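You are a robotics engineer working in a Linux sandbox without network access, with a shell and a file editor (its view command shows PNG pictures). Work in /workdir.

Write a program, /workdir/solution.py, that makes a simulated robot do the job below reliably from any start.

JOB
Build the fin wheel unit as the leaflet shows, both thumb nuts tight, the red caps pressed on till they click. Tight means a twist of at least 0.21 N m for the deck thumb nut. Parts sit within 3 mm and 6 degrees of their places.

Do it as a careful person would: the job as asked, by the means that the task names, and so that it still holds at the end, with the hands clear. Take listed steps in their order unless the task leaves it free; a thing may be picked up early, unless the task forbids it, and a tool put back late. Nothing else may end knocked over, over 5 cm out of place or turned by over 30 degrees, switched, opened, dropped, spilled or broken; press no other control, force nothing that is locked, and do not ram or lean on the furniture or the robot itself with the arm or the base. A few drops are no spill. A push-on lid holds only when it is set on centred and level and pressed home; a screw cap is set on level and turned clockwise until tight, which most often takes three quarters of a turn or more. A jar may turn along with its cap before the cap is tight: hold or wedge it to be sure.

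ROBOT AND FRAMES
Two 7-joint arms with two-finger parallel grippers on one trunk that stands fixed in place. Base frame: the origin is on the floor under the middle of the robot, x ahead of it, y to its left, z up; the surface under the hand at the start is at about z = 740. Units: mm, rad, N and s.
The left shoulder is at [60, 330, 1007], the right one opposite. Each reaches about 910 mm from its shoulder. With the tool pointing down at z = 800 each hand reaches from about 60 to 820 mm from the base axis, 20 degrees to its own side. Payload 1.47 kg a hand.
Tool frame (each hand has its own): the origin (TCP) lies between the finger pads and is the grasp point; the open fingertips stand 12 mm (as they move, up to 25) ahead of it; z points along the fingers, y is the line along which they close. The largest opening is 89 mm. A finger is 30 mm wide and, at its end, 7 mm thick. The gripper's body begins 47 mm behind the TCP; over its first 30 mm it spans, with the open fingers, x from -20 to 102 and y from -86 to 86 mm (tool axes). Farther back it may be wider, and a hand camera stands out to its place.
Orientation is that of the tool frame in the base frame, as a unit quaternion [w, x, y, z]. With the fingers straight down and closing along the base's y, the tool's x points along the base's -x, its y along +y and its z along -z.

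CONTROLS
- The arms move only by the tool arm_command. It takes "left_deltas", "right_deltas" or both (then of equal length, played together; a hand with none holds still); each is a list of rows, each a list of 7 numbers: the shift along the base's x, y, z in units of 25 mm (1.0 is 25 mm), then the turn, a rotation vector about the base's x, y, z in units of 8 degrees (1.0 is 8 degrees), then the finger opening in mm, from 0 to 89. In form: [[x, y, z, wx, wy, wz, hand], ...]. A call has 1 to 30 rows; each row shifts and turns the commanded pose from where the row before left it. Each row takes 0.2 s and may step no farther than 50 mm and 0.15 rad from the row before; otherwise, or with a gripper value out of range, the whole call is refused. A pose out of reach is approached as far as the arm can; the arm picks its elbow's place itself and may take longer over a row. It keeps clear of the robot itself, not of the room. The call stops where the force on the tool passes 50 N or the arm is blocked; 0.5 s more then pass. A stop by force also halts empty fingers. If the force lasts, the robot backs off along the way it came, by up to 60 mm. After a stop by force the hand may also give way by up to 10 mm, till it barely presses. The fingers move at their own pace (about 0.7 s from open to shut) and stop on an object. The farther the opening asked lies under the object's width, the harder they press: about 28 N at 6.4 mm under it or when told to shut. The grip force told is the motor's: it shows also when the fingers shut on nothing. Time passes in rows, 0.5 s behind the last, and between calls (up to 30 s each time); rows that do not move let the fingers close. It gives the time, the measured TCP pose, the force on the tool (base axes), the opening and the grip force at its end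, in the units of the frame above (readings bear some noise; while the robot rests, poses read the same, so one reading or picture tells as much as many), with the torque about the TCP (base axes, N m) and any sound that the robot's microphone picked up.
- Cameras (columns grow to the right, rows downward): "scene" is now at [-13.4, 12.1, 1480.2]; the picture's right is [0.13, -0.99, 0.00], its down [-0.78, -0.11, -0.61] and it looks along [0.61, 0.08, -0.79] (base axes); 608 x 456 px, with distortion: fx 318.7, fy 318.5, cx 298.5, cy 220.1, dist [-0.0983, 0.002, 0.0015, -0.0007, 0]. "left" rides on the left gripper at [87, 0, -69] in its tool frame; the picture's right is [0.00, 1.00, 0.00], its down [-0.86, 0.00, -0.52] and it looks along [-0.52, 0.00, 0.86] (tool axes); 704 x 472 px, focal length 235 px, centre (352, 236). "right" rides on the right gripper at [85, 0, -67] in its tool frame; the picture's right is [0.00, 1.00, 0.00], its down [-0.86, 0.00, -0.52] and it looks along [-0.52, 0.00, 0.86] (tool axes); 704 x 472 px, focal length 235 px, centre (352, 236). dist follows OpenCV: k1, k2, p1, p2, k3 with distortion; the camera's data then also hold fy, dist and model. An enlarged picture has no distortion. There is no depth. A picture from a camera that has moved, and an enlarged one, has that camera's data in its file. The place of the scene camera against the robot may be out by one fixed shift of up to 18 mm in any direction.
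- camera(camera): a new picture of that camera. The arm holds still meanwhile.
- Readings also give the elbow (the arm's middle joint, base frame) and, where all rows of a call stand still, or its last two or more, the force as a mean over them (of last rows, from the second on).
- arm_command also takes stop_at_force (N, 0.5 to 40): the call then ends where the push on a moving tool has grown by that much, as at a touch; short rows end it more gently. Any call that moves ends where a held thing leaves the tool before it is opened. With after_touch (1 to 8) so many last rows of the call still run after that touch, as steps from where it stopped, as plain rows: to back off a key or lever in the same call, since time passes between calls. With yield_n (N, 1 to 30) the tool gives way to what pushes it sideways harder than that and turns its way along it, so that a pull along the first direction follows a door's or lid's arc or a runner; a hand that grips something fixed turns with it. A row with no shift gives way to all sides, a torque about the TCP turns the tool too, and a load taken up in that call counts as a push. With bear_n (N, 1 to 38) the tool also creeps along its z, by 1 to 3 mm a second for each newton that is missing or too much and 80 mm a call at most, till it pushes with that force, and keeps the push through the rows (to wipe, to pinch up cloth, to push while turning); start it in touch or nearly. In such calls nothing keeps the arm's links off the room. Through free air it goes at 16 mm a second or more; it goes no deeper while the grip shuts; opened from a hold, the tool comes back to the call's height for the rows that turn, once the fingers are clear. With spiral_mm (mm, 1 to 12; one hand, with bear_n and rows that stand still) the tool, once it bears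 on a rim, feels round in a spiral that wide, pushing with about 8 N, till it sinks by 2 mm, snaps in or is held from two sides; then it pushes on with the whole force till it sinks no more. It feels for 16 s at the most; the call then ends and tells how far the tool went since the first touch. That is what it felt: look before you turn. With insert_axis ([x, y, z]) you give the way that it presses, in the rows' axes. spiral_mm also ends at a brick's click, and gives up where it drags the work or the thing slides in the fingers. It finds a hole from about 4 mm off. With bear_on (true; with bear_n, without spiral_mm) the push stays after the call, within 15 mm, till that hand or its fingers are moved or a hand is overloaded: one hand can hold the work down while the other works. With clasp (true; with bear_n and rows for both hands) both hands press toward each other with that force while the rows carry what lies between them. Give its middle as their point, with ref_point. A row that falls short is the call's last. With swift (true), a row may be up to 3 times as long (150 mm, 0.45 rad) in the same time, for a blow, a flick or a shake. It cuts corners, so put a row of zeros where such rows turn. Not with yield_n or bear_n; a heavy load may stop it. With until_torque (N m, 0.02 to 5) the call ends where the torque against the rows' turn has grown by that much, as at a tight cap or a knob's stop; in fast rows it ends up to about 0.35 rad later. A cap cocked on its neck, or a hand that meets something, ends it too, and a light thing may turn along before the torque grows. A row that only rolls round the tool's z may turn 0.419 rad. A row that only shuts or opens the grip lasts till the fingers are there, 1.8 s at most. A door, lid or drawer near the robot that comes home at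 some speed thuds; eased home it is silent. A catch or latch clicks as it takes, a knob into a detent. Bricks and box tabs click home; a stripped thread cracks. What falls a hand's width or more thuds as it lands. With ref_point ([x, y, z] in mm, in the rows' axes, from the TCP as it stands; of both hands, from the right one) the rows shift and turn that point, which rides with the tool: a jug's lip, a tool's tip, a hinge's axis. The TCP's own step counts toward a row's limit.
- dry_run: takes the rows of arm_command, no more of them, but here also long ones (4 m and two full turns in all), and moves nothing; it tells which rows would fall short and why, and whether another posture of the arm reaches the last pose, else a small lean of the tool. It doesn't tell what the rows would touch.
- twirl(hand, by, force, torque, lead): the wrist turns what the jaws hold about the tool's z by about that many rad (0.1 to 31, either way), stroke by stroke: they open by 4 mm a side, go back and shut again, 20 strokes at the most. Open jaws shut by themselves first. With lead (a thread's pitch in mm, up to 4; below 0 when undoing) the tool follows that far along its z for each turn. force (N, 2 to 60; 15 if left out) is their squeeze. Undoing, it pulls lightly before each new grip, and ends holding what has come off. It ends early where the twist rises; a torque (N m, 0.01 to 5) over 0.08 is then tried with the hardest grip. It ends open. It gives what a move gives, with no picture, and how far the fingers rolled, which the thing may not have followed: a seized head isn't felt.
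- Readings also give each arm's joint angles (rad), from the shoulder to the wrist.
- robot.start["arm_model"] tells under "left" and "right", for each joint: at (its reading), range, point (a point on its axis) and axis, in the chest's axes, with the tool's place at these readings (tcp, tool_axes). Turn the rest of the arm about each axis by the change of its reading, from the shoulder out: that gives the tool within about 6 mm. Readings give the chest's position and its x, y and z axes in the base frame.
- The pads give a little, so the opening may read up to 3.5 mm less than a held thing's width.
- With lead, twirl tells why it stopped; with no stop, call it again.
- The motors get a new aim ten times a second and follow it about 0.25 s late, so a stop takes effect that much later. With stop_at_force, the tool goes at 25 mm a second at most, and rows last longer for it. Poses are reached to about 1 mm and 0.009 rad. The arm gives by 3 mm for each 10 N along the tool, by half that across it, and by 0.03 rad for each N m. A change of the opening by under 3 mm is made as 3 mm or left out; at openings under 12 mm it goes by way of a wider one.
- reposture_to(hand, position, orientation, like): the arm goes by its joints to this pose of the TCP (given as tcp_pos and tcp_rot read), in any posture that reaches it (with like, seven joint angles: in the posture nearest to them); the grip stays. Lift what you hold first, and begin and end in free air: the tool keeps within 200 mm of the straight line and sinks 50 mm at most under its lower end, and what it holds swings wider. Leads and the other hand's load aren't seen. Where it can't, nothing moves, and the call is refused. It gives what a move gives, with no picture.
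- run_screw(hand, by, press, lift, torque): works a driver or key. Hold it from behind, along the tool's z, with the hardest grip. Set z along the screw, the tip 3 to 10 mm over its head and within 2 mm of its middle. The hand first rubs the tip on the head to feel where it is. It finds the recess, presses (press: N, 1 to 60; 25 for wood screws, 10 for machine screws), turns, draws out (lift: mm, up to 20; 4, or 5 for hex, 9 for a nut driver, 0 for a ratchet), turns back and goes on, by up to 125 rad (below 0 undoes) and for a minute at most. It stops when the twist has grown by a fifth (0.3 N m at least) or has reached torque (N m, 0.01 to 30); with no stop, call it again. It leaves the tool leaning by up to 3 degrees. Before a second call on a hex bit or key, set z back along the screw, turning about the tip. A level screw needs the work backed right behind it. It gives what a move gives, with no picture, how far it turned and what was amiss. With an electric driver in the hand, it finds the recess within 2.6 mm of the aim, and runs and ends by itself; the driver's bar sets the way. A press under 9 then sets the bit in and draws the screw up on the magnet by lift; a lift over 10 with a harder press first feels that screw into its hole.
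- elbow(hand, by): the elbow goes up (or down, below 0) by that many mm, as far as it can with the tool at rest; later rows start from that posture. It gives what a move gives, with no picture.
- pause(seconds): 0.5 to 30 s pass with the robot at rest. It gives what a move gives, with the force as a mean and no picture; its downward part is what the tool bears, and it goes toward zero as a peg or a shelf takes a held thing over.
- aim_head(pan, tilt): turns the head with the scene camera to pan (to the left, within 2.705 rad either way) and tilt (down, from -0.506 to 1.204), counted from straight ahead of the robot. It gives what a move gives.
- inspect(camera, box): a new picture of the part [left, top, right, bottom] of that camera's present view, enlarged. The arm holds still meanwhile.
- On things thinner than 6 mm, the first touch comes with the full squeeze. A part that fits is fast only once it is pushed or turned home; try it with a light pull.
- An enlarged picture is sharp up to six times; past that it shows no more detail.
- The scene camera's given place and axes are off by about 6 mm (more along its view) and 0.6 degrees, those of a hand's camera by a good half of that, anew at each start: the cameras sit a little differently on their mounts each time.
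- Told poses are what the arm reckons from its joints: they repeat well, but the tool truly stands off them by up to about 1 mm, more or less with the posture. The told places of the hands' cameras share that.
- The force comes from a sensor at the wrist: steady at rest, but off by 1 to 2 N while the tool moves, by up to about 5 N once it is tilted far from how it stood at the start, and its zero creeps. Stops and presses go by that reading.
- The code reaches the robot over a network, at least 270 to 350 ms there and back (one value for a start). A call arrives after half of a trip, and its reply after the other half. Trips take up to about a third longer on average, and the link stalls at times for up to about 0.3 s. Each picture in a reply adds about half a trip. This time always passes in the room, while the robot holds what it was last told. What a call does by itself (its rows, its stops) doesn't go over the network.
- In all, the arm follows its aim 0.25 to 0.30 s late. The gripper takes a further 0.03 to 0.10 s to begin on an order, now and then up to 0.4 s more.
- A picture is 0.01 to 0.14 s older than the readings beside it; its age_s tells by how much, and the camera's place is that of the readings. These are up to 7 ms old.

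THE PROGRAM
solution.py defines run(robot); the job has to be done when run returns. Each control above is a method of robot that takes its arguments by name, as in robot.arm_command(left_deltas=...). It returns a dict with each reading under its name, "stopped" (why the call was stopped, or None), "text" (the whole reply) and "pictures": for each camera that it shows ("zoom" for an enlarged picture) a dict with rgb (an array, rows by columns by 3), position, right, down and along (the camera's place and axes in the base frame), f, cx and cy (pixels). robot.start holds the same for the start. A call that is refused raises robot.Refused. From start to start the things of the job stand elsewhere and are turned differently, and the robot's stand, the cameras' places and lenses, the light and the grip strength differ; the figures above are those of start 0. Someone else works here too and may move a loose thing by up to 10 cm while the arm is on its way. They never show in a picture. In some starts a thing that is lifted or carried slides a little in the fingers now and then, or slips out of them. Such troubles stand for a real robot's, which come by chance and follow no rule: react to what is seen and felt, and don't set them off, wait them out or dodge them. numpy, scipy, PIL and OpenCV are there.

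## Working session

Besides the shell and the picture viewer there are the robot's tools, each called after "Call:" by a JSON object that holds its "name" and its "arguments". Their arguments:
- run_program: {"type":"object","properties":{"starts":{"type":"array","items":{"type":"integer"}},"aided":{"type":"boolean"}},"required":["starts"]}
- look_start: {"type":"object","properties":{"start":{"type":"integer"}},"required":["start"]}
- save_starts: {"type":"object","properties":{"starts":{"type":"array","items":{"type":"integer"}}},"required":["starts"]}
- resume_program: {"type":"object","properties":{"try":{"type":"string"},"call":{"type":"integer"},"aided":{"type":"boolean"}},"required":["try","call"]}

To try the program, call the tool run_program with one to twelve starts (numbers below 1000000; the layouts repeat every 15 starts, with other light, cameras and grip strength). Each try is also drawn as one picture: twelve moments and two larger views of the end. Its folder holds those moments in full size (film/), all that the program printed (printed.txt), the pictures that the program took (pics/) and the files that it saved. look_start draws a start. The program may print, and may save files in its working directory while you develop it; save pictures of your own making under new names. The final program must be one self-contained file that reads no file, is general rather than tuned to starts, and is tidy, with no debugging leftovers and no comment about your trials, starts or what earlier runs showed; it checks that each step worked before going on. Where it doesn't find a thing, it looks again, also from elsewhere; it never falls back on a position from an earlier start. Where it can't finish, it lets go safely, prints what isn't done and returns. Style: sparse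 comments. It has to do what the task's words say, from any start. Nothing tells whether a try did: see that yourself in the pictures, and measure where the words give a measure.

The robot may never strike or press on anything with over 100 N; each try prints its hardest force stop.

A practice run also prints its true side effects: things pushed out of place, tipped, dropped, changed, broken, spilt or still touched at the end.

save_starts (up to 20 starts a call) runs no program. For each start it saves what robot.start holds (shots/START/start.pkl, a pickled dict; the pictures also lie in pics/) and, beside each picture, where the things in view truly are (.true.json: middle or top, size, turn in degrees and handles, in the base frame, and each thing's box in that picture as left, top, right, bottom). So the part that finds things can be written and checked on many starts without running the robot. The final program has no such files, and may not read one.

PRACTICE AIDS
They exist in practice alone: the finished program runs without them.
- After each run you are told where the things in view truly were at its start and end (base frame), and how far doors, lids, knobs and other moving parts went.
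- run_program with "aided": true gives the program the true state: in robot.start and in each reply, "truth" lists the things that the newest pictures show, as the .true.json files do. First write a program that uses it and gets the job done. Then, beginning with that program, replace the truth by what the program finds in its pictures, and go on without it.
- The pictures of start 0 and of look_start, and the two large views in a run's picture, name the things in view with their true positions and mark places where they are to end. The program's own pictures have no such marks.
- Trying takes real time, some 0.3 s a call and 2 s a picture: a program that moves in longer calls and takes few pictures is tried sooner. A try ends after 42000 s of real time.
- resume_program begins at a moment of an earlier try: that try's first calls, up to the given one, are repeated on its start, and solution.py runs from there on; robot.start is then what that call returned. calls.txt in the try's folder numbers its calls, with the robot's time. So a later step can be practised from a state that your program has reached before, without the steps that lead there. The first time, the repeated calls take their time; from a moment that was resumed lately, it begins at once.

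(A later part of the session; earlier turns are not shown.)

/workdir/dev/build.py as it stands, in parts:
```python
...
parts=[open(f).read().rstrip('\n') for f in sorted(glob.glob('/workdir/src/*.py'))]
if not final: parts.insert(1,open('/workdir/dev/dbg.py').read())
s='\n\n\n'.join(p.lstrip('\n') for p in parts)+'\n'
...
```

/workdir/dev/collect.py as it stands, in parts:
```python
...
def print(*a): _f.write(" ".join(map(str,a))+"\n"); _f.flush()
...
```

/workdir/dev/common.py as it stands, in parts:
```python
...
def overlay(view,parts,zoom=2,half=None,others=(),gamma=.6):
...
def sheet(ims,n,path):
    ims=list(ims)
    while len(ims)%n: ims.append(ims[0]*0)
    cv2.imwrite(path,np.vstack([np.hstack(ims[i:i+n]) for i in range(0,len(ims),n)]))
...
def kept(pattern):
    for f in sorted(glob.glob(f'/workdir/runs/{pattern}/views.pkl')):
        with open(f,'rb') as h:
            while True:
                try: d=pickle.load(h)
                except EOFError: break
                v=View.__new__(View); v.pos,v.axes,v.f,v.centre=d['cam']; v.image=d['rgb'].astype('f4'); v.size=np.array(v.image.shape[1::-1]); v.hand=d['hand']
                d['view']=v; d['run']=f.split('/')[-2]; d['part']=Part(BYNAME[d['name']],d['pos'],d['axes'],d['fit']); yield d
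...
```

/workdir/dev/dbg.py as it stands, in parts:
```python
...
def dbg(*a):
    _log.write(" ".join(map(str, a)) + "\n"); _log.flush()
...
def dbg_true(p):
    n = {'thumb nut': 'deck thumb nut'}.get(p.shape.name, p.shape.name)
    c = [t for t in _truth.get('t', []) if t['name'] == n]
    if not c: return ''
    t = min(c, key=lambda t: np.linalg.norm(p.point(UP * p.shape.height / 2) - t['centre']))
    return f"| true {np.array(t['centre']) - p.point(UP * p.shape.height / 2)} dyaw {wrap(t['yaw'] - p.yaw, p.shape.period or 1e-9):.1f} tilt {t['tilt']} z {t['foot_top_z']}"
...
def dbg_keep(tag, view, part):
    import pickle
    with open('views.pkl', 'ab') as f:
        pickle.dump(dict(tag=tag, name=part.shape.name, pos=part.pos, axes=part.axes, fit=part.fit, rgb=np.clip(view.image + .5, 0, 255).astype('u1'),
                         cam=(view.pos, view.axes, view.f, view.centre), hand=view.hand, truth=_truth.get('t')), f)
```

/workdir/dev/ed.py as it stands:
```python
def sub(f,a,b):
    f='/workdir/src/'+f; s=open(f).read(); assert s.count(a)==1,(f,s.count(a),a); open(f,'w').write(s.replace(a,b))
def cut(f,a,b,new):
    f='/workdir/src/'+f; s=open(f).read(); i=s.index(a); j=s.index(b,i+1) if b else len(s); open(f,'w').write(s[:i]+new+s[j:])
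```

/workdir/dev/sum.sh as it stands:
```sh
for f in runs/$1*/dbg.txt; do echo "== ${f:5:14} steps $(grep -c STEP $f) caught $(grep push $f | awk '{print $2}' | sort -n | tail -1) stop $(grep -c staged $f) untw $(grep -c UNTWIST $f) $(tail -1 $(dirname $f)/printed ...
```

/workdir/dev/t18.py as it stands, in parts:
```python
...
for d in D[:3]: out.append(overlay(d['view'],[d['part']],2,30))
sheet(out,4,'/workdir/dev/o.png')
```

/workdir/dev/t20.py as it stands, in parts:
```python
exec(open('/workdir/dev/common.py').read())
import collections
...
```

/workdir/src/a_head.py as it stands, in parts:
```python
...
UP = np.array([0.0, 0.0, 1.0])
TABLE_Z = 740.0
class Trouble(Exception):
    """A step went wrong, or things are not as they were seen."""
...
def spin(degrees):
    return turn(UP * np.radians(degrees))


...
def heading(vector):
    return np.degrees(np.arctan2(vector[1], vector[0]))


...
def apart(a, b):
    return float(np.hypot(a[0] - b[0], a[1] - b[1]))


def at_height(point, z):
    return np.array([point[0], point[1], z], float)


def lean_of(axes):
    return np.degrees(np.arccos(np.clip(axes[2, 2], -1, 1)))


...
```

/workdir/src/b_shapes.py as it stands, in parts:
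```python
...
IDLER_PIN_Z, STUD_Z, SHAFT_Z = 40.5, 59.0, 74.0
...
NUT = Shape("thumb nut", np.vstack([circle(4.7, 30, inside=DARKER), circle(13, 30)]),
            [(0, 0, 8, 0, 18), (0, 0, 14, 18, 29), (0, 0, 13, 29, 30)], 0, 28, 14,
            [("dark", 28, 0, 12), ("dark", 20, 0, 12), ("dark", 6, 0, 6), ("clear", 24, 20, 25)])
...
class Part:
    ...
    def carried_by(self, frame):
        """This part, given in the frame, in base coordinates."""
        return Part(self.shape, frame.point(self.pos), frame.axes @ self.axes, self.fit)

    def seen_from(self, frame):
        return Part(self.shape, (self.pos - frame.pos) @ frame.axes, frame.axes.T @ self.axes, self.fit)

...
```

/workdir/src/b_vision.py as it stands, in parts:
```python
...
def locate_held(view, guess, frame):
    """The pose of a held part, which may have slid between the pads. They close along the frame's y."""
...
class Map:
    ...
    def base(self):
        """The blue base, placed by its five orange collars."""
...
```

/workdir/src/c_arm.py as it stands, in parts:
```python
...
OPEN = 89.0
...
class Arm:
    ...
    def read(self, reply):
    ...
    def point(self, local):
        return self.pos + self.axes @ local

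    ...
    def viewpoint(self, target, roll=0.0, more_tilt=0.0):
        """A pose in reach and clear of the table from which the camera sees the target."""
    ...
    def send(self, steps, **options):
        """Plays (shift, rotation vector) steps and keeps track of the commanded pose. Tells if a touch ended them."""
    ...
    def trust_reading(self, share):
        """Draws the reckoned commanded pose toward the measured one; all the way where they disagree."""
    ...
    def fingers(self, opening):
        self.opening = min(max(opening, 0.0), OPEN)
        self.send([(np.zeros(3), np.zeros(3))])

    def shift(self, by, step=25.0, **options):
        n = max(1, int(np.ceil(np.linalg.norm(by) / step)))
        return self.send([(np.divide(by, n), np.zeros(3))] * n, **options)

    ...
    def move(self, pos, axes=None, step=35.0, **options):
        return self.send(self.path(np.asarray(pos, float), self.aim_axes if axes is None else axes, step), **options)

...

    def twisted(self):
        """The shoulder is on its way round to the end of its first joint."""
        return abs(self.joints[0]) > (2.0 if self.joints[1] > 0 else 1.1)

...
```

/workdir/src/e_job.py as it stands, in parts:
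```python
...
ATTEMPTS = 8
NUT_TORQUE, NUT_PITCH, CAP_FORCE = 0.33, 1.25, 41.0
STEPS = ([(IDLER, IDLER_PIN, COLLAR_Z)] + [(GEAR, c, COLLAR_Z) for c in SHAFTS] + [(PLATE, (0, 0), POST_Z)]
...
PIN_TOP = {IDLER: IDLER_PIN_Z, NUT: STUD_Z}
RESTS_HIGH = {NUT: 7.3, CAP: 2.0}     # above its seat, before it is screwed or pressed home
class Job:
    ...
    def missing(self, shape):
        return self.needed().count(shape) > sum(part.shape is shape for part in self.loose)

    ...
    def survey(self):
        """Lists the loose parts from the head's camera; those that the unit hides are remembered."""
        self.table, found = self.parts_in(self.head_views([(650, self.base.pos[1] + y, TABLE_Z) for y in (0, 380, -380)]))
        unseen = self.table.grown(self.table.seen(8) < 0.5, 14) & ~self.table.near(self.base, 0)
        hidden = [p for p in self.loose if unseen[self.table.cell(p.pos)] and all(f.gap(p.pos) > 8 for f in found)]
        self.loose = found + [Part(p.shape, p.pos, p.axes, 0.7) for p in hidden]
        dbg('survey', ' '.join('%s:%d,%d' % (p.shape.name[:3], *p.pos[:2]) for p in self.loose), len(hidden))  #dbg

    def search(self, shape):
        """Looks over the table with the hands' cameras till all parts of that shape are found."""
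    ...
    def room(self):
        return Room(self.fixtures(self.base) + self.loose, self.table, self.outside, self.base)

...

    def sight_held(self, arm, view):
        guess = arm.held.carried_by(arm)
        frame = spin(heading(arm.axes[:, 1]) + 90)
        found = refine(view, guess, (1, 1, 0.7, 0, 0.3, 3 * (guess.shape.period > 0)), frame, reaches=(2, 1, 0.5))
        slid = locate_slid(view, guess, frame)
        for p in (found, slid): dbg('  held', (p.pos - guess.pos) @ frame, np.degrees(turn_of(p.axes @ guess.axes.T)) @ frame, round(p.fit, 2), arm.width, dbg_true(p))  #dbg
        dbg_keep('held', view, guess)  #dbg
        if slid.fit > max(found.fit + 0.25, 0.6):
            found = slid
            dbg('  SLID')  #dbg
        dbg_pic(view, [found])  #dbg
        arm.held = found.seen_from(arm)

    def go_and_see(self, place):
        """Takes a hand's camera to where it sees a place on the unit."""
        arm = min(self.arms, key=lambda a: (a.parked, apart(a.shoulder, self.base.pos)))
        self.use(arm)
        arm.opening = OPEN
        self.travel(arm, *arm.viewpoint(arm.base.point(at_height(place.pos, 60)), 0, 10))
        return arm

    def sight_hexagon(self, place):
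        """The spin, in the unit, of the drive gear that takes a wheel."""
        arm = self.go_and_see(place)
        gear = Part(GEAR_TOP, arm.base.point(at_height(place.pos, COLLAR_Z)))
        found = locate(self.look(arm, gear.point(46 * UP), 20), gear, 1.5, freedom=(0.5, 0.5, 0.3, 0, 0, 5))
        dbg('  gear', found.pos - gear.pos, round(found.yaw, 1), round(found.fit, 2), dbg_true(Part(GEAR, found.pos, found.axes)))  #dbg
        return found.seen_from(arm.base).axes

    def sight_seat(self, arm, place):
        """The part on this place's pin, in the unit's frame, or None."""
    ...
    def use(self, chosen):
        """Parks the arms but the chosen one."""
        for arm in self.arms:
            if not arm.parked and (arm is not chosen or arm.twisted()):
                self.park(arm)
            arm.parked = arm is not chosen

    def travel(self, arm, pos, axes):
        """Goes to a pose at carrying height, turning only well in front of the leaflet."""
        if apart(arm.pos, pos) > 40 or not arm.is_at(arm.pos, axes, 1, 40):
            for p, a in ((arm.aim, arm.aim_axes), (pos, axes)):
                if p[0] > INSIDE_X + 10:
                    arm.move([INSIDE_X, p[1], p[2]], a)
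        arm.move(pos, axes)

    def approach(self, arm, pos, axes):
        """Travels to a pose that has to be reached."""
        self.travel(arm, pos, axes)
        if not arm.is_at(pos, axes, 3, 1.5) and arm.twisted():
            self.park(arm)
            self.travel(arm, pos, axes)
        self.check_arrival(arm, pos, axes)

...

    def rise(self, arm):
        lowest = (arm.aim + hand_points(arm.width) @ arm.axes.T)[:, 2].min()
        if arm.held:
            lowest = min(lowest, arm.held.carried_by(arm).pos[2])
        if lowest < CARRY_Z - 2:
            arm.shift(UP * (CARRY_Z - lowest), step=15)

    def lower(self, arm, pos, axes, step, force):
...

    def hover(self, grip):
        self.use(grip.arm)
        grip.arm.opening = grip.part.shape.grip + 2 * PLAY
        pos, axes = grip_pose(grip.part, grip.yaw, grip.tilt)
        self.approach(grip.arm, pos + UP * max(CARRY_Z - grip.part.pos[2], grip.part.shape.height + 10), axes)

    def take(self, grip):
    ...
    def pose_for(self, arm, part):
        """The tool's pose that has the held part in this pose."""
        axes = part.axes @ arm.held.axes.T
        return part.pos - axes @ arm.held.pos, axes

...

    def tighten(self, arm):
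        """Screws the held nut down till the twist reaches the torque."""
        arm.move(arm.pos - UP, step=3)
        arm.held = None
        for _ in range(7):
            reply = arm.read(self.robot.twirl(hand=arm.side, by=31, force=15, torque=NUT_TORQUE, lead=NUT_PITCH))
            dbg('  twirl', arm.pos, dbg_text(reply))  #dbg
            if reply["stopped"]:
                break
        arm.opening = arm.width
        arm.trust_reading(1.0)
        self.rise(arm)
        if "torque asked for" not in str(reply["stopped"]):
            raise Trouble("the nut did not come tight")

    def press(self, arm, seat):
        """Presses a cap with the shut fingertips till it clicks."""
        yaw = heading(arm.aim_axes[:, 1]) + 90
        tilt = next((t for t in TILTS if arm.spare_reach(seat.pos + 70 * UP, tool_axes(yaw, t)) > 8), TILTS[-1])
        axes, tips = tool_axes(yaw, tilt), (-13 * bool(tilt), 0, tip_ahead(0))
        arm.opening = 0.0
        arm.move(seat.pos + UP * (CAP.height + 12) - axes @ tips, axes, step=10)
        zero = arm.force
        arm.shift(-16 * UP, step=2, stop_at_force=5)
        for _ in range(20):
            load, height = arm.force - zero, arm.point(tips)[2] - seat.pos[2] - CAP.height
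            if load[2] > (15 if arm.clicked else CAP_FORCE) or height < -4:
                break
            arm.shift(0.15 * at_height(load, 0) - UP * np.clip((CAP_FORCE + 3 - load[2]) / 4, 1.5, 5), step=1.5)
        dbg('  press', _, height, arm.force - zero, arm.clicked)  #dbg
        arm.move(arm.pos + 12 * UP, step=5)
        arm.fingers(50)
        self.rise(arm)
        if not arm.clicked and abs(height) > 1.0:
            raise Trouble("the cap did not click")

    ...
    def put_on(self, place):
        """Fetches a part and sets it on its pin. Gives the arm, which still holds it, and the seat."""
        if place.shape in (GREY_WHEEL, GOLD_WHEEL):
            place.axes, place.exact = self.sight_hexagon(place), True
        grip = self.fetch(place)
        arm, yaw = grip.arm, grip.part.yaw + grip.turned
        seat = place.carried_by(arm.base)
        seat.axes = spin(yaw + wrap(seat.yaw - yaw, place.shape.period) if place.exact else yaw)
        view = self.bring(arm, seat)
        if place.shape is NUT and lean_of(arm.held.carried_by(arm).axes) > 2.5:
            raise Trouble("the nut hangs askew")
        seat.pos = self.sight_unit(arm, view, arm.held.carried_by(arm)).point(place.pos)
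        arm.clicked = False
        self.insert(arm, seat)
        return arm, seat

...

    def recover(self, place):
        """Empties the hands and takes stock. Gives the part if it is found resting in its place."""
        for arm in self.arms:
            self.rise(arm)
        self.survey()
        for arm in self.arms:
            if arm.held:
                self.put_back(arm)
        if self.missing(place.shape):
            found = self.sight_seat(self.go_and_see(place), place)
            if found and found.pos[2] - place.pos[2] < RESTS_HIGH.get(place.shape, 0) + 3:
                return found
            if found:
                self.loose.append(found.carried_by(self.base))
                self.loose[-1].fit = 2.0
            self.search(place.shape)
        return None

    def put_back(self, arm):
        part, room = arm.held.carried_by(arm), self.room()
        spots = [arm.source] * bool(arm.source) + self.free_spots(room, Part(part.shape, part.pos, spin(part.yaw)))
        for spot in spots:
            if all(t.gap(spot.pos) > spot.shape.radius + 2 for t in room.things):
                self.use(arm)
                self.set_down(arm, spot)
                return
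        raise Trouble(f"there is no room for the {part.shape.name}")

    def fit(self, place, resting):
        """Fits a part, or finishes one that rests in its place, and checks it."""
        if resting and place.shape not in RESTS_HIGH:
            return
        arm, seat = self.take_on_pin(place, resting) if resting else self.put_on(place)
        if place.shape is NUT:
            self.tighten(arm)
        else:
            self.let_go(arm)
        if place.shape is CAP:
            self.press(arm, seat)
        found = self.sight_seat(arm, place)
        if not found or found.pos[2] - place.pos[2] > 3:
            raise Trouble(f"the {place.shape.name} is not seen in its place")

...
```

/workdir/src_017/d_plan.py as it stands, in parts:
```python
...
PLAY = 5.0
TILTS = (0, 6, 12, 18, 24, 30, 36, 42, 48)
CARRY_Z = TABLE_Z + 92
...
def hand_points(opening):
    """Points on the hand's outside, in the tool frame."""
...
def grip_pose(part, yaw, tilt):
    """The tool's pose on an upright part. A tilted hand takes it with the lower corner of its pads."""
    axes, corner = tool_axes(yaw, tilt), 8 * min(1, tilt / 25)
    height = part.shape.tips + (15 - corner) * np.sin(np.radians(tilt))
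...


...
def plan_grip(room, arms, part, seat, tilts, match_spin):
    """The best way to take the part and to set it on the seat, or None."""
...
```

```bash
cd /workdir && cat > /tmp/e1.py <<'EOF'
exec(open('/workdir/dev/ed.py').read())
cut('e_job.py','    def sight_held(self','    def go_and_see(self','''    def sight_held(self, arm, view):
        guess = arm.held.carried_by(arm)
        found = locate_held(view, guess, spin(heading(arm.axes[:, 1]) + 90))
        dbg('  held', (found.pos - guess.pos) @ spin(heading(arm.axes[:, 1]) + 90), round(lean_of(found.axes), 1), round(found.fit, 2), arm.width, dbg_true(found))  #dbg
        dbg_keep('held', view, guess)  #dbg
        arm.held = found.seen_from(arm)

''')
sub('e_job.py','''        if place.shape is NUT and lean_of(arm.held.carried_by(arm).axes) > 2.5:
            raise Trouble("the nut hangs askew")
''','')
cut('e_job.py','    def tighten(self','    def press(self','''    def tighten(self, arm, seat):
        """Screws the held nut down. Where the pads slip short of the torque, strokes with the hardest grip follow."""
        home, axes = self.pose_for(arm, seat)
        arm.move(arm.pos - UP, step=3)
        arm.held = None
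        for _ in range(7):
            stopped = arm.twirl(by=31, force=15, torque=NUT_TORQUE, lead=NUT_PITCH)
            if stopped or arm.pos[2] < home[2] - 3:
                break
        twist = NUT_TORQUE * ("torque asked for" in stopped)
        for _ in range(2):
            if twist < TIGHT + 0.03:
                arm.twirl(by=20, force=60, torque=NUT_TORQUE)
                twist = arm.try_twist(axes, TIGHT + 0.03)
        self.rise(arm)
        if twist < TIGHT / 2:
            raise Trouble("the nut did not come tight")
        print(f"The nut holds against {twist:.2f} N m" + (", where the pads slip." if twist < TIGHT else "."))

''')
sub('e_job.py','self.tighten(arm)\n','self.tighten(arm, seat)\n')
sub('e_job.py','NUT_TORQUE, NUT_PITCH, CAP_FORCE = 0.33, 1.25, 41.0','TIGHT, NUT_TORQUE, NUT_PITCH, CAP_FORCE = 0.21, 0.33, 1.25, 41.0')
sub('c_arm.py','    def twisted(self):','''    def twirl(self, **options):
        stopped = self.read(self.robot.twirl(hand=self.side, **options))["stopped"]
        dbg('  twirl', self.pos, stopped, dbg_nuts(self))  #dbg
        self.opening = self.width
        self.trust_reading(1.0)
        return stopped or ""

    def try_twist(self, axes, enough):
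        """Grips what stands between the fingers and gives the clockwise twist that it holds against."""
        self.move(self.aim, axes)
        opening, zero, twist = self.opening, self.torque[2], 0.0
        self.fingers(0)
        for _ in range(10):
            self.send([(np.zeros(3), -np.radians(1.5) * UP)])
            twist = max(twist, self.torque[2] - zero)
            if twist > enough:
                break
        self.fingers(opening)
        dbg('  twist', _, round(twist, 3), zero, dbg_nuts(self))  #dbg
        return twist

    def twisted(self):''')
sub('e_job.py','''    def rise(self, arm):
        lowest = (arm.aim + hand_points(arm.width) @ arm.axes.T)[:, 2].min()
        if arm.held:
            lowest = min(lowest, arm.held.carried_by(arm).pos[2])
        if lowest < CARRY_Z - 2:
            arm.shift(UP * (CARRY_Z - lowest), step=15)
''','''    def rise(self, arm, height=CARRY_Z):
        lowest = (arm.aim + hand_points(arm.width) @ arm.axes.T)[:, 2].min()
        if arm.held:
            lowest = min(lowest, arm.held.carried_by(arm).pos[2])
        if lowest < height - 2:
            arm.shift(UP * (height - lowest), step=15)
''')
sub('e_job.py','''    def hover(self, grip):
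        self.use(grip.arm)
        grip.arm.opening = grip.part.shape.grip + 2 * PLAY
        pos, axes = grip_pose(grip.part, grip.yaw, grip.tilt)
        self.approach(grip.arm, pos + UP * max(CARRY_Z - grip.part.pos[2], grip.part.shape.height + 10), axes)
''','''    def hover(self, grip, margin=10):
        self.use(grip.arm)
        grip.arm.opening = grip.part.shape.grip + 2 * PLAY
        pos, axes = grip_pose(grip.part, grip.yaw, grip.tilt)
        self.approach(grip.arm, pos + UP * max(CARRY_Z - grip.part.pos[2], grip.part.shape.height + margin), axes)
''')
cut('e_job.py','    def recover(self','    def put_back(self','''    def look_at_pin(self, place):
        """Goes to see whether a part has stayed on this place's pin."""
        seat = place.carried_by(self.base)
        top = Part(place.shape, at_height(seat.pos, TABLE_Z + PIN_TOP.get(place.shape, SHAFT_Z)), seat.axes)
        grip = plan_grip(self.room(), self.arms, top, top, TILTS, False)
        if not grip:
            raise Trouble(f"no hand gets at the {place.shape.name}'s place")
        self.hover(grip)
        return self.sight_seat(grip.arm, place)

    def recover(self, place):
        """Empties the hands and takes stock. Gives the part if it is found resting in its place."""
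        for arm in self.arms:
            self.rise(arm, CARRY_Z + 30)
        self.survey()
        for arm in self.arms:
            if arm.held:
                self.put_back(arm)
        if self.missing(place.shape):
            found = self.look_at_pin(place)
            if found and found.pos[2] - place.pos[2] < RESTS_HIGH.get(place.shape, 0) + 3:
                return found
            if found:
                self.loose.append(found.carried_by(self.base))
                self.loose[-1].fit = 2.0
            self.search(place.shape)
        return None

''')
sub('e_job.py','def hover(self, grip, margin=10):','def hover(self, grip):')
sub('e_job.py','grip.part.shape.height + margin), axes)','grip.part.shape.height + 10), axes)')
cut('e_job.py','    def go_and_see(self','    def sight_hexagon(self','')
sub('e_job.py','''        arm = self.go_and_see(place)
        gear =''','''        arm = min(self.arms, key=lambda a: (a.parked, apart(a.shoulder, self.base.pos)))
        self.use(arm)
        arm.opening = OPEN
        self.travel(arm, *arm.viewpoint(arm.base.point(at_height(place.pos, 60)), 0, 10))
        gear =''')
open('/workdir/dev/dbg.py','a').write('''def dbg_nuts(arm):
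    if 'truth' not in arm.robot.start: return ''
    t = arm.robot.inspect(camera=arm.side, box=[200, 150, 500, 400])['truth']
    return [(x['yaw'], x['centre'][2]) for x in t if 'nut' in x['name'] and apart(x['centre'], arm.pos) < 9]
''')
EOF
python3 /tmp/e1.py && python3 dev/build.py
```

```text
1414 lines
```

Call:
{"name": "run_program", "arguments": {"starts": [19,18,11,8,12], "aided": true}}

```text
start 19: the program ran to its end; ended at 1739 s after 580 calls; force stops 0; side effects: none; picture: runs/027_start19/film.png
truly, at the start (base frame, mm): drive gear middle [505.0, -284.0, 763.0], turned 180.0 degrees; pulling wheel middle [813.0, 105.0, 747.0], turned -77.0 degrees; drive gear middle [570.0, -418.0, 763.0], turned -156.0 degrees; sealing wheel middle [577.0, 147.0, 747.0], turned -82.0 degrees; drive gear middle [704.0, -125.0, 763.0], turned 30.0 degrees; pulling wheel middle [559.0, -13.0, 747.0], turned 46.0 degrees; drive gear middle [687.0, -245.0, 763.0], turned 134.0 degrees; sealing wheel middle [488.0, 241.0, 747.0], turned 95.0 degrees; idler gear middle [477.0, -4.0, 751.0], turned -85.0 degrees; deck plate middle [690.0, 339.0, 751.0], turned 7.0 degrees; wheel cap middle [694.0, 210.0, 747.0], turned -108.0 degrees; wheel cap middle [569.0, 454.0, 747.0], turned -81.0 degrees; wheel cap middle [735.0, 524.0, 747.0], turned 11.0 degrees; wheel cap middle [884.0, 426.0, 747.0], turned 143.0 degrees; deck thumb nut middle [569.0, -249.0, 755.0], turned 89.0 degrees; deck thumb nut middle [585.0, -341.0, 755.0], turned -25.0 degrees
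truly, at the end (base frame, mm): drive gear middle [700.0, 94.0, 783.0], turned -145.0 degrees; pulling wheel middle [650.0, 95.0, 799.0], turned -57.0 degrees; drive gear middle [650.0, 95.0, 783.0], turned -117.0 degrees; sealing wheel middle [650.0, 5.0, 799.0], turned -47.0 degrees; drive gear middle [650.0, 5.0, 783.0], turned 13.0 degrees; pulling wheel middle [700.0, 94.0, 799.0], turned 96.0 degrees; drive gear middle [700.0, 5.0, 783.0], turned 142.0 degrees; sealing wheel middle [700.0, 5.0, 799.0], turned 82.0 degrees; idler gear middle [700.0, 49.0, 771.0], turned -100.0 degrees; deck plate middle [675.0, 50.0, 796.0], turned -90.0 degrees; wheel cap middle [650.0, 95.0, 813.0], turned 144.0 degrees; wheel cap middle [700.0, 95.0, 813.0], turned -113.0 degrees; wheel cap middle [700.0, 5.0, 813.0], turned -32.0 degrees; wheel cap middle [650.0, 5.0, 813.0], turned 107.0 degrees; deck thumb nut middle [675.0, 160.0, 805.0], turned 141.0 degrees; deck thumb nut middle [675.0, -60.0, 805.0], turned -8.0 degrees
Looking again: the idler gear slipped out
Looking again: the drive gear is not where it was seen
The nut holds against 0.16 N m, where the pads slip.
The nut holds against 0.19 N m, where the pads slip.
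Looking again: the pulling wheel slipped out
Looking again: the sealing wheel slipped out
Looking again: the wheel cap is not seen in its place
The fin wheel unit is built.

start 18: the program ran to its end; ended at 1218 s after 437 calls; force stops 0; side effects: none; picture: runs/027_start18/film.png
truly, at the start (base frame, mm): drive gear middle [725.0, -359.0, 763.0], turned 95.0 degrees; pulling wheel middle [528.0, 46.0, 747.0], turned -25.0 degrees; drive gear middle [619.0, -130.0, 763.0], turned 160.0 degrees; sealing wheel middle [507.0, 150.0, 747.0], turned -91.0 degrees; drive gear middle [699.0, -129.0, 763.0], turned -90.0 degrees; pulling wheel middle [535.0, -133.0, 747.0], turned -163.0 degrees; drive gear middle [724.0, -258.0, 763.0], turned -169.0 degrees; sealing wheel middle [776.0, -20.0, 747.0], turned 120.0 degrees; idler gear middle [465.0, -333.0, 751.0], turned -7.0 degrees; deck plate middle [635.0, 332.0, 751.0], turned -7.0 degrees; wheel cap middle [561.0, 541.0, 747.0], turned -117.0 degrees; wheel cap middle [877.0, 456.0, 747.0], turned 83.0 degrees; wheel cap middle [462.0, 292.0, 747.0], turned 8.0 degrees; wheel cap middle [694.0, 443.0, 747.0], turned -153.0 degrees; deck thumb nut middle [597.0, 7.0, 755.0], turned 49.0 degrees; deck thumb nut middle [493.0, -210.0, 755.0], turned -151.0 degrees
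truly, at the end (base frame, mm): drive gear middle [650.0, 145.0, 783.0], turned 130.0 degrees; pulling wheel middle [700.0, 145.0, 799.0], turned 7.0 degrees; drive gear middle [700.0, 145.0, 783.0], turned -173.0 degrees; sealing wheel middle [700.0, 55.0, 799.0], turned -90.0 degrees; drive gear middle [650.0, 55.0, 783.0], turned -92.0 degrees; pulling wheel middle [650.0, 145.0, 799.0], turned -110.0 degrees; drive gear middle [700.0, 55.0, 783.0], turned -150.0 degrees; sealing wheel middle [650.0, 55.0, 799.0], turned 148.0 degrees; idler gear middle [700.0, 100.0, 771.0], turned 44.0 degrees; deck plate middle [675.0, 101.0, 796.0], turned -90.0 degrees; wheel cap middle [700.0, 55.0, 813.0], turned -165.0 degrees; wheel cap middle [650.0, 55.0, 813.0], turned 70.0 degrees; wheel cap middle [700.0, 145.0, 813.0], turned -4.0 degrees; wheel cap middle [650.0, 145.0, 813.0], turned 179.0 degrees; deck thumb nut middle [675.0, -10.0, 805.0], turned 12.0 degrees; deck thumb nut middle [675.0, 210.0, 805.0], turned -113.0 degrees
Looking again: the drive gear is not where it was seen
The nut holds against 0.33 N m.
The nut holds against 0.27 N m.
The fin wheel unit is built.

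start 11: the program ran to its end; ended at 1424 s after 626 calls; force stops 0; side effects: none; picture: runs/027_start11/film.png
truly, at the start (base frame, mm): drive gear middle [547.0, -119.0, 763.0], turned 10.0 degrees; pulling wheel middle [542.0, -211.0, 747.0], turned 19.0 degrees; drive gear middle [429.0, -75.0, 763.0], turned 95.0 degrees; sealing wheel middle [482.0, 433.0, 747.0], turned 16.0 degrees; drive gear middle [673.0, -276.0, 763.0], turned 6.0 degrees; pulling wheel middle [774.0, -132.0, 747.0], turned 144.0 degrees; drive gear middle [631.0, -368.0, 763.0], turned -61.0 degrees; sealing wheel middle [537.0, -2.0, 747.0], turned -86.0 degrees; idler gear middle [761.0, -372.0, 751.0], turned 97.0 degrees; deck plate middle [594.0, 244.0, 751.0], turned 12.0 degrees; wheel cap middle [787.0, 132.0, 747.0], turned -157.0 degrees; wheel cap middle [550.0, 390.0, 747.0], turned 180.0 degrees; wheel cap middle [881.0, 406.0, 747.0], turned -28.0 degrees; wheel cap middle [781.0, 297.0, 747.0], turned -55.0 degrees; deck thumb nut middle [517.0, -290.0, 755.0], turned -50.0 degrees; deck thumb nut middle [454.0, -215.0, 755.0], turned -63.0 degrees
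truly, at the end (base frame, mm): drive gear middle [700.0, 45.0, 783.0], turned 40.0 degrees; pulling wheel middle [700.0, 45.0, 799.0], turned 40.0 degrees; drive gear middle [650.0, -45.0, 783.0], turned 59.0 degrees; sealing wheel middle [650.0, -45.0, 799.0], turned -1.0 degrees; drive gear middle [650.0, 44.0, 783.0], turned 7.0 degrees; pulling wheel middle [650.0, 44.0, 799.0], turned 127.0 degrees; drive gear middle [700.0, -45.0, 783.0], turned -33.0 degrees; sealing wheel middle [700.0, -45.0, 799.0], turned -153.0 degrees; idler gear middle [700.0, 0.0, 771.0], turned 141.0 degrees; deck plate middle [676.0, 0.0, 796.0], turned -90.0 degrees; wheel cap middle [650.0, 45.0, 813.0], turned -178.0 degrees; wheel cap middle [700.0, 45.0, 813.0], turned 147.0 degrees; wheel cap middle [650.0, -45.0, 813.0], turned -68.0 degrees; wheel cap middle [700.0, -45.0, 813.0], turned -83.0 degrees; deck thumb nut middle [675.0, -110.0, 805.0], turned -41.0 degrees; deck thumb nut middle [675.0, 110.0, 805.0], turned -30.0 degrees
The nut holds against 0.33 N m.
The nut holds against 0.33 N m.
Looking again: the wheel cap is not seen in its place
Looking again: the wheel cap is not seen in its place
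Looking again: the wheel cap is not seen in its place
Looking again: no wheel cap is in sight
Looking again: the wheel cap is not seen in its place
Looking again: the wheel cap is not seen in its place
Looking again: the wheel cap is not seen in its place
Looking again: the wheel cap is not seen in its place
Stopped: the wheel cap could not be fitted
Not fitted: wheel cap

start 8: the program ran to its end; ended at 1523 s after 548 calls; force stops 0; side effects: none; picture: runs/027_start8/film.png
truly, at the start (base frame, mm): drive gear middle [570.0, -238.0, 763.0], turned -9.0 degrees; pulling wheel middle [771.0, 129.0, 747.0], turned 125.0 degrees; drive gear middle [629.0, -90.0, 763.0], turned 114.0 degrees; sealing wheel middle [475.0, 379.0, 747.0], turned 162.0 degrees; drive gear middle [760.0, -71.0, 763.0], turned 1.0 degrees; pulling wheel middle [540.0, 72.0, 747.0], turned 10.0 degrees; drive gear middle [768.0, 21.0, 763.0], turned 37.0 degrees; sealing wheel middle [534.0, 178.0, 747.0], turned 157.0 degrees; idler gear middle [498.0, -139.0, 751.0], turned 98.0 degrees; deck plate middle [666.0, 309.0, 751.0], turned -10.0 degrees; wheel cap middle [467.0, 182.0, 747.0], turned 48.0 degrees; wheel cap middle [767.0, 424.0, 747.0], turned 41.0 degrees; wheel cap middle [557.0, 481.0, 747.0], turned 97.0 degrees; wheel cap middle [685.0, 443.0, 747.0], turned -119.0 degrees; deck thumb nut middle [493.0, -217.0, 755.0], turned -114.0 degrees; deck thumb nut middle [722.0, -180.0, 755.0], turned 176.0 degrees
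truly, at the end (base frame, mm): drive gear middle [700.0, 54.0, 783.0], turned -4.0 degrees; pulling wheel middle [650.0, 145.0, 799.0], turned 77.0 degrees; drive gear middle [700.0, 145.0, 783.0], turned 136.0 degrees; sealing wheel middle [650.0, 55.0, 799.0], turned -176.0 degrees; drive gear middle [650.0, 145.0, 783.0], turned 17.0 degrees; pulling wheel middle [700.0, 145.0, 799.0], turned 76.0 degrees; drive gear middle [650.0, 55.0, 783.0], turned 65.0 degrees; sealing wheel middle [700.0, 54.0, 799.0], turned 176.0 degrees; idler gear middle [700.0, 100.0, 771.0], turned 86.0 degrees; deck plate middle [676.0, 99.0, 796.0], turned -90.0 degrees; wheel cap middle [700.0, 145.0, 813.0], turned 53.0 degrees; wheel cap middle [854.0, 239.0, 753.0], turned 176.0 degrees; wheel cap middle [700.0, 55.0, 813.0], turned 58.0 degrees; wheel cap middle [650.0, 145.0, 813.0], turned -147.0 degrees; deck thumb nut middle [675.0, 210.0, 805.0], turned -78.0 degrees; deck thumb nut middle [675.0, -10.0, 805.0], turned -178.0 degrees
Looking again: the idler gear is not where it was seen
The nut holds against 0.24 N m.
The nut holds against 0.26 N m.
Looking again: the sealing wheel slipped out
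Looking again: the wheel cap slipped out
Looking again: the wheel cap is not where it was seen
Looking again: the wheel cap is not where it was seen
Looking again: the wheel cap is not where it was seen
Looking again: the wheel cap is not where it was seen
Looking again: the wheel cap is not where it was seen
Looking again: the wheel cap is not where it was seen
Looking again: the wheel cap is not where it was seen
Stopped: the wheel cap could not be fitted
Not fitted: wheel cap

start 12: the program ran to its end; ended at 1300 s after 418 calls; force stops 0; side effects: none; picture: runs/027_start12/film.png
truly, at the start (base frame, mm): drive gear middle [799.0, -324.0, 763.0], turned 65.0 degrees; pulling wheel middle [794.0, -1.0, 747.0], turned 23.0 degrees; drive gear middle [537.0, -473.0, 763.0], turned -56.0 degrees; sealing wheel middle [575.0, -148.0, 747.0], turned -88.0 degrees; drive gear middle [653.0, -263.0, 763.0], turned 170.0 degrees; pulling wheel middle [685.0, -341.0, 747.0], turned 89.0 degrees; drive gear middle [497.0, -227.0, 763.0], turned 16.0 degrees; sealing wheel middle [484.0, -100.0, 747.0], turned 157.0 degrees; idler gear middle [747.0, -416.0, 751.0], turned -93.0 degrees; deck plate middle [644.0, 145.0, 751.0], turned 0.0 degrees; wheel cap middle [652.0, 55.0, 747.0], turned 90.0 degrees; wheel cap middle [559.0, 29.0, 747.0], turned -123.0 degrees; wheel cap middle [557.0, 265.0, 747.0], turned 59.0 degrees; wheel cap middle [776.0, 320.0, 747.0], turned -36.0 degrees; deck thumb nut middle [458.0, -522.0, 755.0], turned 59.0 degrees; deck thumb nut middle [487.0, -391.0, 755.0], turned 143.0 degrees
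truly, at the end (base frame, mm): drive gear middle [650.0, -145.0, 783.0], turned 114.0 degrees; pulling wheel middle [650.0, -56.0, 799.0], turned 22.0 degrees; drive gear middle [700.0, -145.0, 783.0], turned 22.0 degrees; sealing wheel middle [650.0, -145.0, 799.0], turned -66.0 degrees; drive gear middle [650.0, -56.0, 783.0], turned 82.0 degrees; pulling wheel middle [700.0, -55.0, 799.0], turned 115.0 degrees; drive gear middle [700.0, -55.0, 783.0], turned 55.0 degrees; sealing wheel middle [700.0, -145.0, 799.0], turned 143.0 degrees; idler gear middle [700.0, -100.0, 771.0], turned -37.0 degrees; deck plate middle [675.0, -100.0, 796.0], turned 90.0 degrees; wheel cap middle [650.0, -145.0, 813.0], turned 14.0 degrees; wheel cap middle [700.0, -55.0, 813.0], turned -134.0 degrees; wheel cap middle [700.0, -145.0, 813.0], turned 23.0 degrees; wheel cap middle [650.0, -55.0, 813.0], turned -68.0 degrees; deck thumb nut middle [675.0, -210.0, 805.0], turned 83.0 degrees; deck thumb nut middle [675.0, 10.0, 805.0], turned 176.0 degrees
The nut holds against 0.33 N m.
The nut holds against 0.25 N m.
The fin wheel unit is built.
```

```bash
cd /workdir; sh dev/sum.sh 027 14; grep -hE "twirl|twist" runs/027*/dbg.txt | cut -c1-170; grep -E "placed|press" runs/027_start11/dbg.txt | tail -24 | cut -c1-170;  grep -E "placed|press" runs/027_start19/dbg.txt | tail -10 | cut -c1-170
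```

```text
== 027_start11/db steps 16 caught 4 stop 0 untw 1 Not fitted: wheel cap
  SHORT left hand out of reach, approached as far as the arm can: row 1 (row 1: joint 1 at its end (1 is at the shoulder); short by 23.0 mm and 0.0 ra
  OFF [-23.59   1.23  -0.5 ] [-0.09 -0.08  0.05]
RETRY the wheel cap is not seen in its place
RETRY the wheel cap is not seen in its place
RETRY the wheel cap is not seen in its place
SEARCH 110 0 
SEARCH 40 300 
SEARCH 40 -300 
SEARCH -170 200 
SEARCH -170 -200 
RETRY no wheel cap is in sight
RETRY the wheel cap is not seen in its place
RETRY the wheel cap is not seen in its place
RETRY the wheel cap is not seen in its place
== 027_start12/db steps 16 caught 2 stop 0 untw 0 The fin wheel unit is built.
== 027_start18/db steps 18 caught 2 stop 1 untw 0 The fin wheel unit is built.
RETRY the drive gear is not where it was seen
== 027_start19/db steps 21 caught 3 stop 1 untw 0 The fin wheel unit is built.
  STOP stopped in row 7 (left hand): the held thing left the tool; the commanded pose is now the measured one [475.6  -3.9 869.4]
RETRY the idler gear slipped out
RETRY the drive gear is not where it was seen
  STOP stopped in row 4 (left hand): the held thing left the tool; the commanded pose is now the measured one [559.1 -13.2 816.4]
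RETRY the pulling wheel slipped out
  STOP stopped in row 5 (left hand): the held thing left the tool; the commanded pose is now the measured one [489.2 240.2 827. ]
RETRY the sealing wheel slipped out
  OFF [ 0.66 -0.83  4.9 ] [-0.39 -0.26 -0.06]
RETRY the wheel cap is not seen in its place
== 027_start8/dbg steps 19 caught 4 stop 1 untw 1 Not fitted: wheel cap
RETRY the idler gear is not where it was seen
  HEARD heard: thud ; stopped in row 5 (left hand): the held thing left the tool; the commanded pose is now the measured one [543.1 252.4 857.4]
  STOP stopped in row 5 (left hand): the held thing left the tool; the commanded pose is now the measured one [543.1 252.4 857.4]
RETRY the sealing wheel slipped out
  HEARD heard: thud ; stopped in row 6 (left hand): the held thing left the tool; the commanded pose is now the measured one [650.2 246.1 861.2]
  STOP stopped in row 6 (left hand): the held thing left the tool; the commanded pose is now the measured one [650.2 246.1 861.2]
RETRY the wheel cap slipped out
RETRY the wheel cap is not where it was seen
RETRY the wheel cap is not where it was seen
RETRY the wheel cap is not where it was seen
RETRY the wheel cap is not where it was seen
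RETRY the wheel cap is not where it was seen
RETRY the wheel cap is not where it was seen
RETRY the wheel cap is not where it was seen
  twirl [675.4 109.8 833.2] None [(-25.0, 809.0)]
  twirl [675.2 111.  831.4] None [(164.0, 806.0)]
  twirl [675.5 110.1 831.3] the twist at the wrist rose to the torque asked for [(-30.0, 805.0)]
  twirl [ 674.3 -109.9  833.7] None [(-33.0, 809.0)]
  twirl [ 674.4 -110.3  830.7] None [(158.0, 806.0)]
  twirl [ 675.1 -110.   829.2] the twist at the wrist rose to the torque asked for [(-41.0, 805.0)]
  twirl [675.7   9.7 832.4] None [(-162.0, 809.0)]
  twirl [675.    9.6 829.5] None [(16.0, 806.0)]
  twirl [675.  10. 828.] the twist at the wrist rose to the torque asked for [(176.0, 805.0)]
  twirl [ 675.  -209.9  833.8] None [(95.0, 809.0)]
  twirl [ 675.4 -210.2  830.3] None [(-72.0, 806.0)]
  twirl [ 674.4 -211.8  829.3] None [(88.0, 805.0)]
  twirl [ 675.2 -209.2  828.7] None [(86.0, 805.0)]
  twirl [ 675.6 -210.3  828.5] it turns too hard, or the strokes slip, at about 0.28 N m [(85.0, 805.0)]
  twirl [ 676.  -210.8  827.8] None [(83.0, 805.0)]
  twist 5 0.25 -0.01 [(83.0, 805.0)]
  twirl [675.3 210.4 832.6] None [(-101.0, 809.0)]
  twirl [674.8 209.9 829.2] None [(81.0, 806.0)]
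  twirl [674.8 210.3 828.5] the twist at the wrist rose to the torque asked for [(-113.0, 805.0)]
  twirl [674.8 -10.  833.7] None [(30.0, 809.0)]
  twirl [674.6 -10.  831.6] None [(-151.0, 806.0)]
  twirl [675.   -8.5 830.6] it turns too hard, or the strokes slip, at about 0.31 N m [(14.0, 805.0)]
  twirl [674.7  -9.6 831. ] None [(13.0, 805.0)]
  twist 5 0.27 0.0 [(12.0, 805.0)]
  twirl [675.  160.6 832.5] None [(156.0, 809.0)]
  twirl [675.1 160.1 829.4] None [(-21.0, 806.0)]
  twirl [675.  159.2 828.6] None [(144.0, 805.0)]
  twirl [675.1 160.2 827.5] None [(143.0, 805.0)]
  twirl [675.6 160.2 827. ] it turns too hard, or the strokes slip, at about 0.25 N m [(143.0, 805.0)]
  twirl [675.4 160.1 827.5] None [(142.0, 805.0)]
  twist 9 0.19 -0.05 [(142.0, 805.0)]
  twirl [674.3 160.1 827.6] None [(141.0, 805.0)]
  twist 9 0.16 -0.05 [(141.0, 805.0)]
  twirl [675.2 -59.7 833.5] None [(7.0, 809.0)]
  twirl [674.8 -60.  830.8] None [(-175.0, 806.0)]
  twirl [675.1 -60.2 830.5] it turns too hard, or the strokes slip, at about 0.25 N m [(-4.0, 805.0)]
  twirl [674.9 -60.3 830.3] None [(-6.0, 805.0)]
  twist 9 0.21 0.03 [(-7.0, 805.0)]
  twirl [675.1 -61.2 829.7] None [(-8.0, 805.0)]
  twist 9 0.19 0.03 [(-8.0, 805.0)]
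  twirl [675.7 210.3 834.5] None [(-63.0, 809.0)]
  twirl [676.1 210.4 831.6] None [(118.0, 806.0)]
  twirl [675.5 210.2 829.8] it turns too hard, or the strokes slip, at about 0.30 N m [(-74.0, 805.0)]
  twirl [675.9 210.9 829.8] None [(-76.0, 805.0)]
  twist 9 0.23 0.0 [(-76.0, 805.0)]
  twirl [675.1 210.3 830.8] None [(-77.0, 805.0)]
  twist 9 0.24 0.0 [(-78.0, 805.0)]
  twirl [675.1 -10.  834.6] None [(-149.0, 809.0)]
  twirl [675.1 -10.  831.6] None [(23.0, 806.0)]
  twirl [675.7 -10.2 830.2] it turns too hard, or the strokes slip, at about 0.28 N m [(-175.0, 805.0)]
  twirl [675.1 -10.5 829.5] None [(-178.0, 805.0)]
  twist 0 0.26 0.0 [(-178.0, 805.0)]
  placed [-0.36 -0.69 -1.63] 0.7 | true [ 0.19 -0.52  2.58] dyaw 0.0 tilt 0 z [806.0, 820.0]
  press 3 -0.3491707589073485 [-7.   2.9 17. ] True
  placed [-0.35 -0.4  -1.12] 0.6 | true [ 0.11 -0.86  2.07] dyaw 0.0 tilt 0 z [806.0, 820.0]
  press 5 -0.24622995905406242 [-7.4  4.7 29.7] True
  placed [-0.24 -0.29 -1.74] 0.54 | true [ 0.06 -0.97  2.69] dyaw 0.0 tilt 0 z [806.0, 820.0]
  placed [-0.03  0.03 -0.68] 0.62 | true [ 0.78 -0.38  0.42] dyaw -0.0 tilt 0 z [806.0, 820.0]
  press 11 0.6127345878002188 [-5.3 -2.6 43.1] False
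  placed [-0.02  0.03 -0.41] 0.45 | true [ 0.77 -0.38  0.15] dyaw -0.0 tilt 0 z [806.0, 820.0]
  placed [-0.07  0.17 -0.52] 0.6 | true [ 0.81 -0.51  0.26] dyaw -0.0 tilt 0 z [806.0, 820.0]
  press 10 0.5090618283600179 [-5.2 -2.  42.1] False
  placed [-0.14  0.21 -0.58] 0.52 | true [ 0.89 -0.56  0.32] dyaw -0.0 tilt 0 z [806.0, 820.0]
  placed [-0.15  0.19 -0.6 ] 0.53 | true [ 0.9  -0.53  0.34] dyaw -0.0 tilt 0 z [806.0, 820.0]
  placed [-0.   -0.02 -0.45] 0.59 | true [ 0.75 -0.33  0.19] dyaw -0.0 tilt 0 z [806.0, 820.0]
  press 10 0.4114709669286185 [-5.2 -2.2 41.4] False
  placed [-0.01  0.03 -0.9 ] 0.52 | true [ 0.76 -0.37  0.64] dyaw -0.0 tilt 0 z [806.0, 820.0]
  placed [-0.07 -0.11 -0.15] 0.56 | true [ 0.81 -0.23 -0.1 ] dyaw -0.0 tilt 0 z [806.0, 820.0]
  press 10 0.5100496429350869 [-4.9 -2.4 41.9] False
  placed [-0.01  0.05 -0.62] 0.45 | true [ 0.76 -0.39  0.36] dyaw -0.0 tilt 0 z [806.0, 820.0]
  placed [-0.06  0.06 -0.9 ] 0.58 | true [ 0.81 -0.4   0.65] dyaw -0.0 tilt 0 z [806.0, 820.0]
  press 11 0.41298483119715 [-3.9 -2.3 42.2] False
  placed [ 0.11 -0.03 -0.74] 0.5 | true [ 0.64 -0.32  0.49] dyaw -0.0 tilt 0 z [806.0, 820.0]
  placed [ 0.01 -0.13 -0.55] 0.64 | true [ 0.73 -0.21  0.3 ] dyaw -0.0 tilt 0 z [806.0, 820.0]
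  press 11 0.611470966928664 [-4.4 -2.4 42.7] False
  placed [-0.01 -0.05 -0.61] 0.49 | true [ 0.76 -0.29  0.35] dyaw -0.0 tilt 0 z [806.0, 820.0]
  placed [-0.14  0.13 -1.24] 0.81 | true [-0.31  0.43  1.17] dyaw -0.0 tilt 0 z [806.0, 820.0]
  press 4 0.40884931885136666 [-5.2  4.  20.4] True
  placed [-0.35 -0.17 -1.  ] 0.65 | true [-0.27  0.75  0.97] dyaw -0.0 tilt 0 z [806.0, 820.0]
  press 4 0.8754657927352127 [-6.8  3.8 27.1] True
  placed [-0.13  0.02 -0.59] 0.77 | true [-0.61  0.5   0.56] dyaw -0.0 tilt 0 z [806.0, 820.0]
  press 3 0.07502466462472057 [-5.4  2.8 16.6] True
  placed [-0.16 -0.16 -0.6 ] 0.49 | true [-0.47  0.68  0.58] dyaw -0.0 tilt 0 z [806.0, 820.0]
  placed [-0.1  -0.05 -0.85] 0.7 | true [-0.52  0.56  0.82] dyaw -0.0 tilt 0 z [806.0, 820.0]
  press 3 0.0004408038422525351 [-4.8  2.4 17.2] True
  placed [-0.02  0.04 -0.76] 0.55 | true [-0.6   0.47  0.73] dyaw -0.0 tilt 0 z [806.0, 820.0]
```

```bash
cd /workdir && cat > /tmp/t.py <<'EOF'
exec(open('/workdir/dev/common.py').read())
ims=[]
for d in kept('027*'):
    if d['tag']=='placed' and d['name']=='wheel cap':
        im=overlay(d['view'],[d['part']],3,24); cv2.putText(im,'%s %.2f'%(d['run'][4:],d['fit']),(5,20),0,.6,(255,255,255),2); ims.append(im)
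print(len(ims))
sheet(ims[:6]+ims[14:28],5,'/workdir/dev/o.png')
EOF
python3 /tmp/t.py; for r in runs/02[27]*; do grep -h placed $r/dbg.txt | sed 's/.*\] \(0\.[0-9]*\|1\.0\) | .* z \[\([0-9]*\).*/\2 \1/' ; done | sort -n | awk '{a[$1]=a[$1]" "$2} END{for(k in a) print k, a[k]}' | cut -c1-400 | sort -n
```

```text
34
760  0.61 0.63 0.66 0.67 0.67 0.69 0.69 0.69 0.7 0.7 0.71 0.71 0.71 0.72 0.72 0.73 0.73 0.74 0.74 0.74 0.74 0.75 0.75 0.76 0.76 0.76 0.76 0.76 0.76 0.77 0.77 0.77 0.77 0.77 0.77 0.78 0.78 0.78 0.78 0.78 0.78 0.79 0.79 0.79 0.79 0.8 0.8 0.8 0.8 0.8 0.8 0.8 0.8 0.81 0.81 0.81 0.81 0.82 0.82 0.82 0.83 0.83 0.83 0.84 0.84 0.84 0.84 0.84 0.84 0.85 0.86 0.86 0.86 0.89 0.89
785  0.72 0.83 0.86 0.89 0.89 0.9 0.9 0.9 0.9 0.9 0.92 0.94 0.94 0.99 1.0
790  0.56 0.57 0.57 0.57 0.6 0.6 0.6 0.6 0.61 0.61 0.62 0.63 0.64 0.65 0.65 0.65 0.65 0.65 0.66 0.66 0.67 0.67 0.67 0.69 0.69 0.7 0.7 0.7 0.71 0.72 0.73 0.73 0.74 0.75 0.8 0.8 0.85 0.85 0.87 0.9 0.9 0.91 0.91 0.91 0.91 0.92 0.92 0.93 0.96
791  0.69 0.7 0.79 0.83 0.83 0.87 0.88 0.88 0.89 0.9 0.9 0.91 0.93 0.94 0.94 0.95
792  0.72 0.8 0.81 0.87 0.87 0.88 0.91 0.96
806  0.45 0.45 0.49 0.49 0.5 0.52 0.52 0.53 0.54 0.55 0.56 0.58 0.59 0.6 0.6 0.6 0.62 0.63 0.64 0.65 0.68 0.7 0.7 0.71 0.72 0.74 0.75 0.77 0.78 0.79 0.81 0.82 0.82 0.82 0.84 0.87 0.94 0.94
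```

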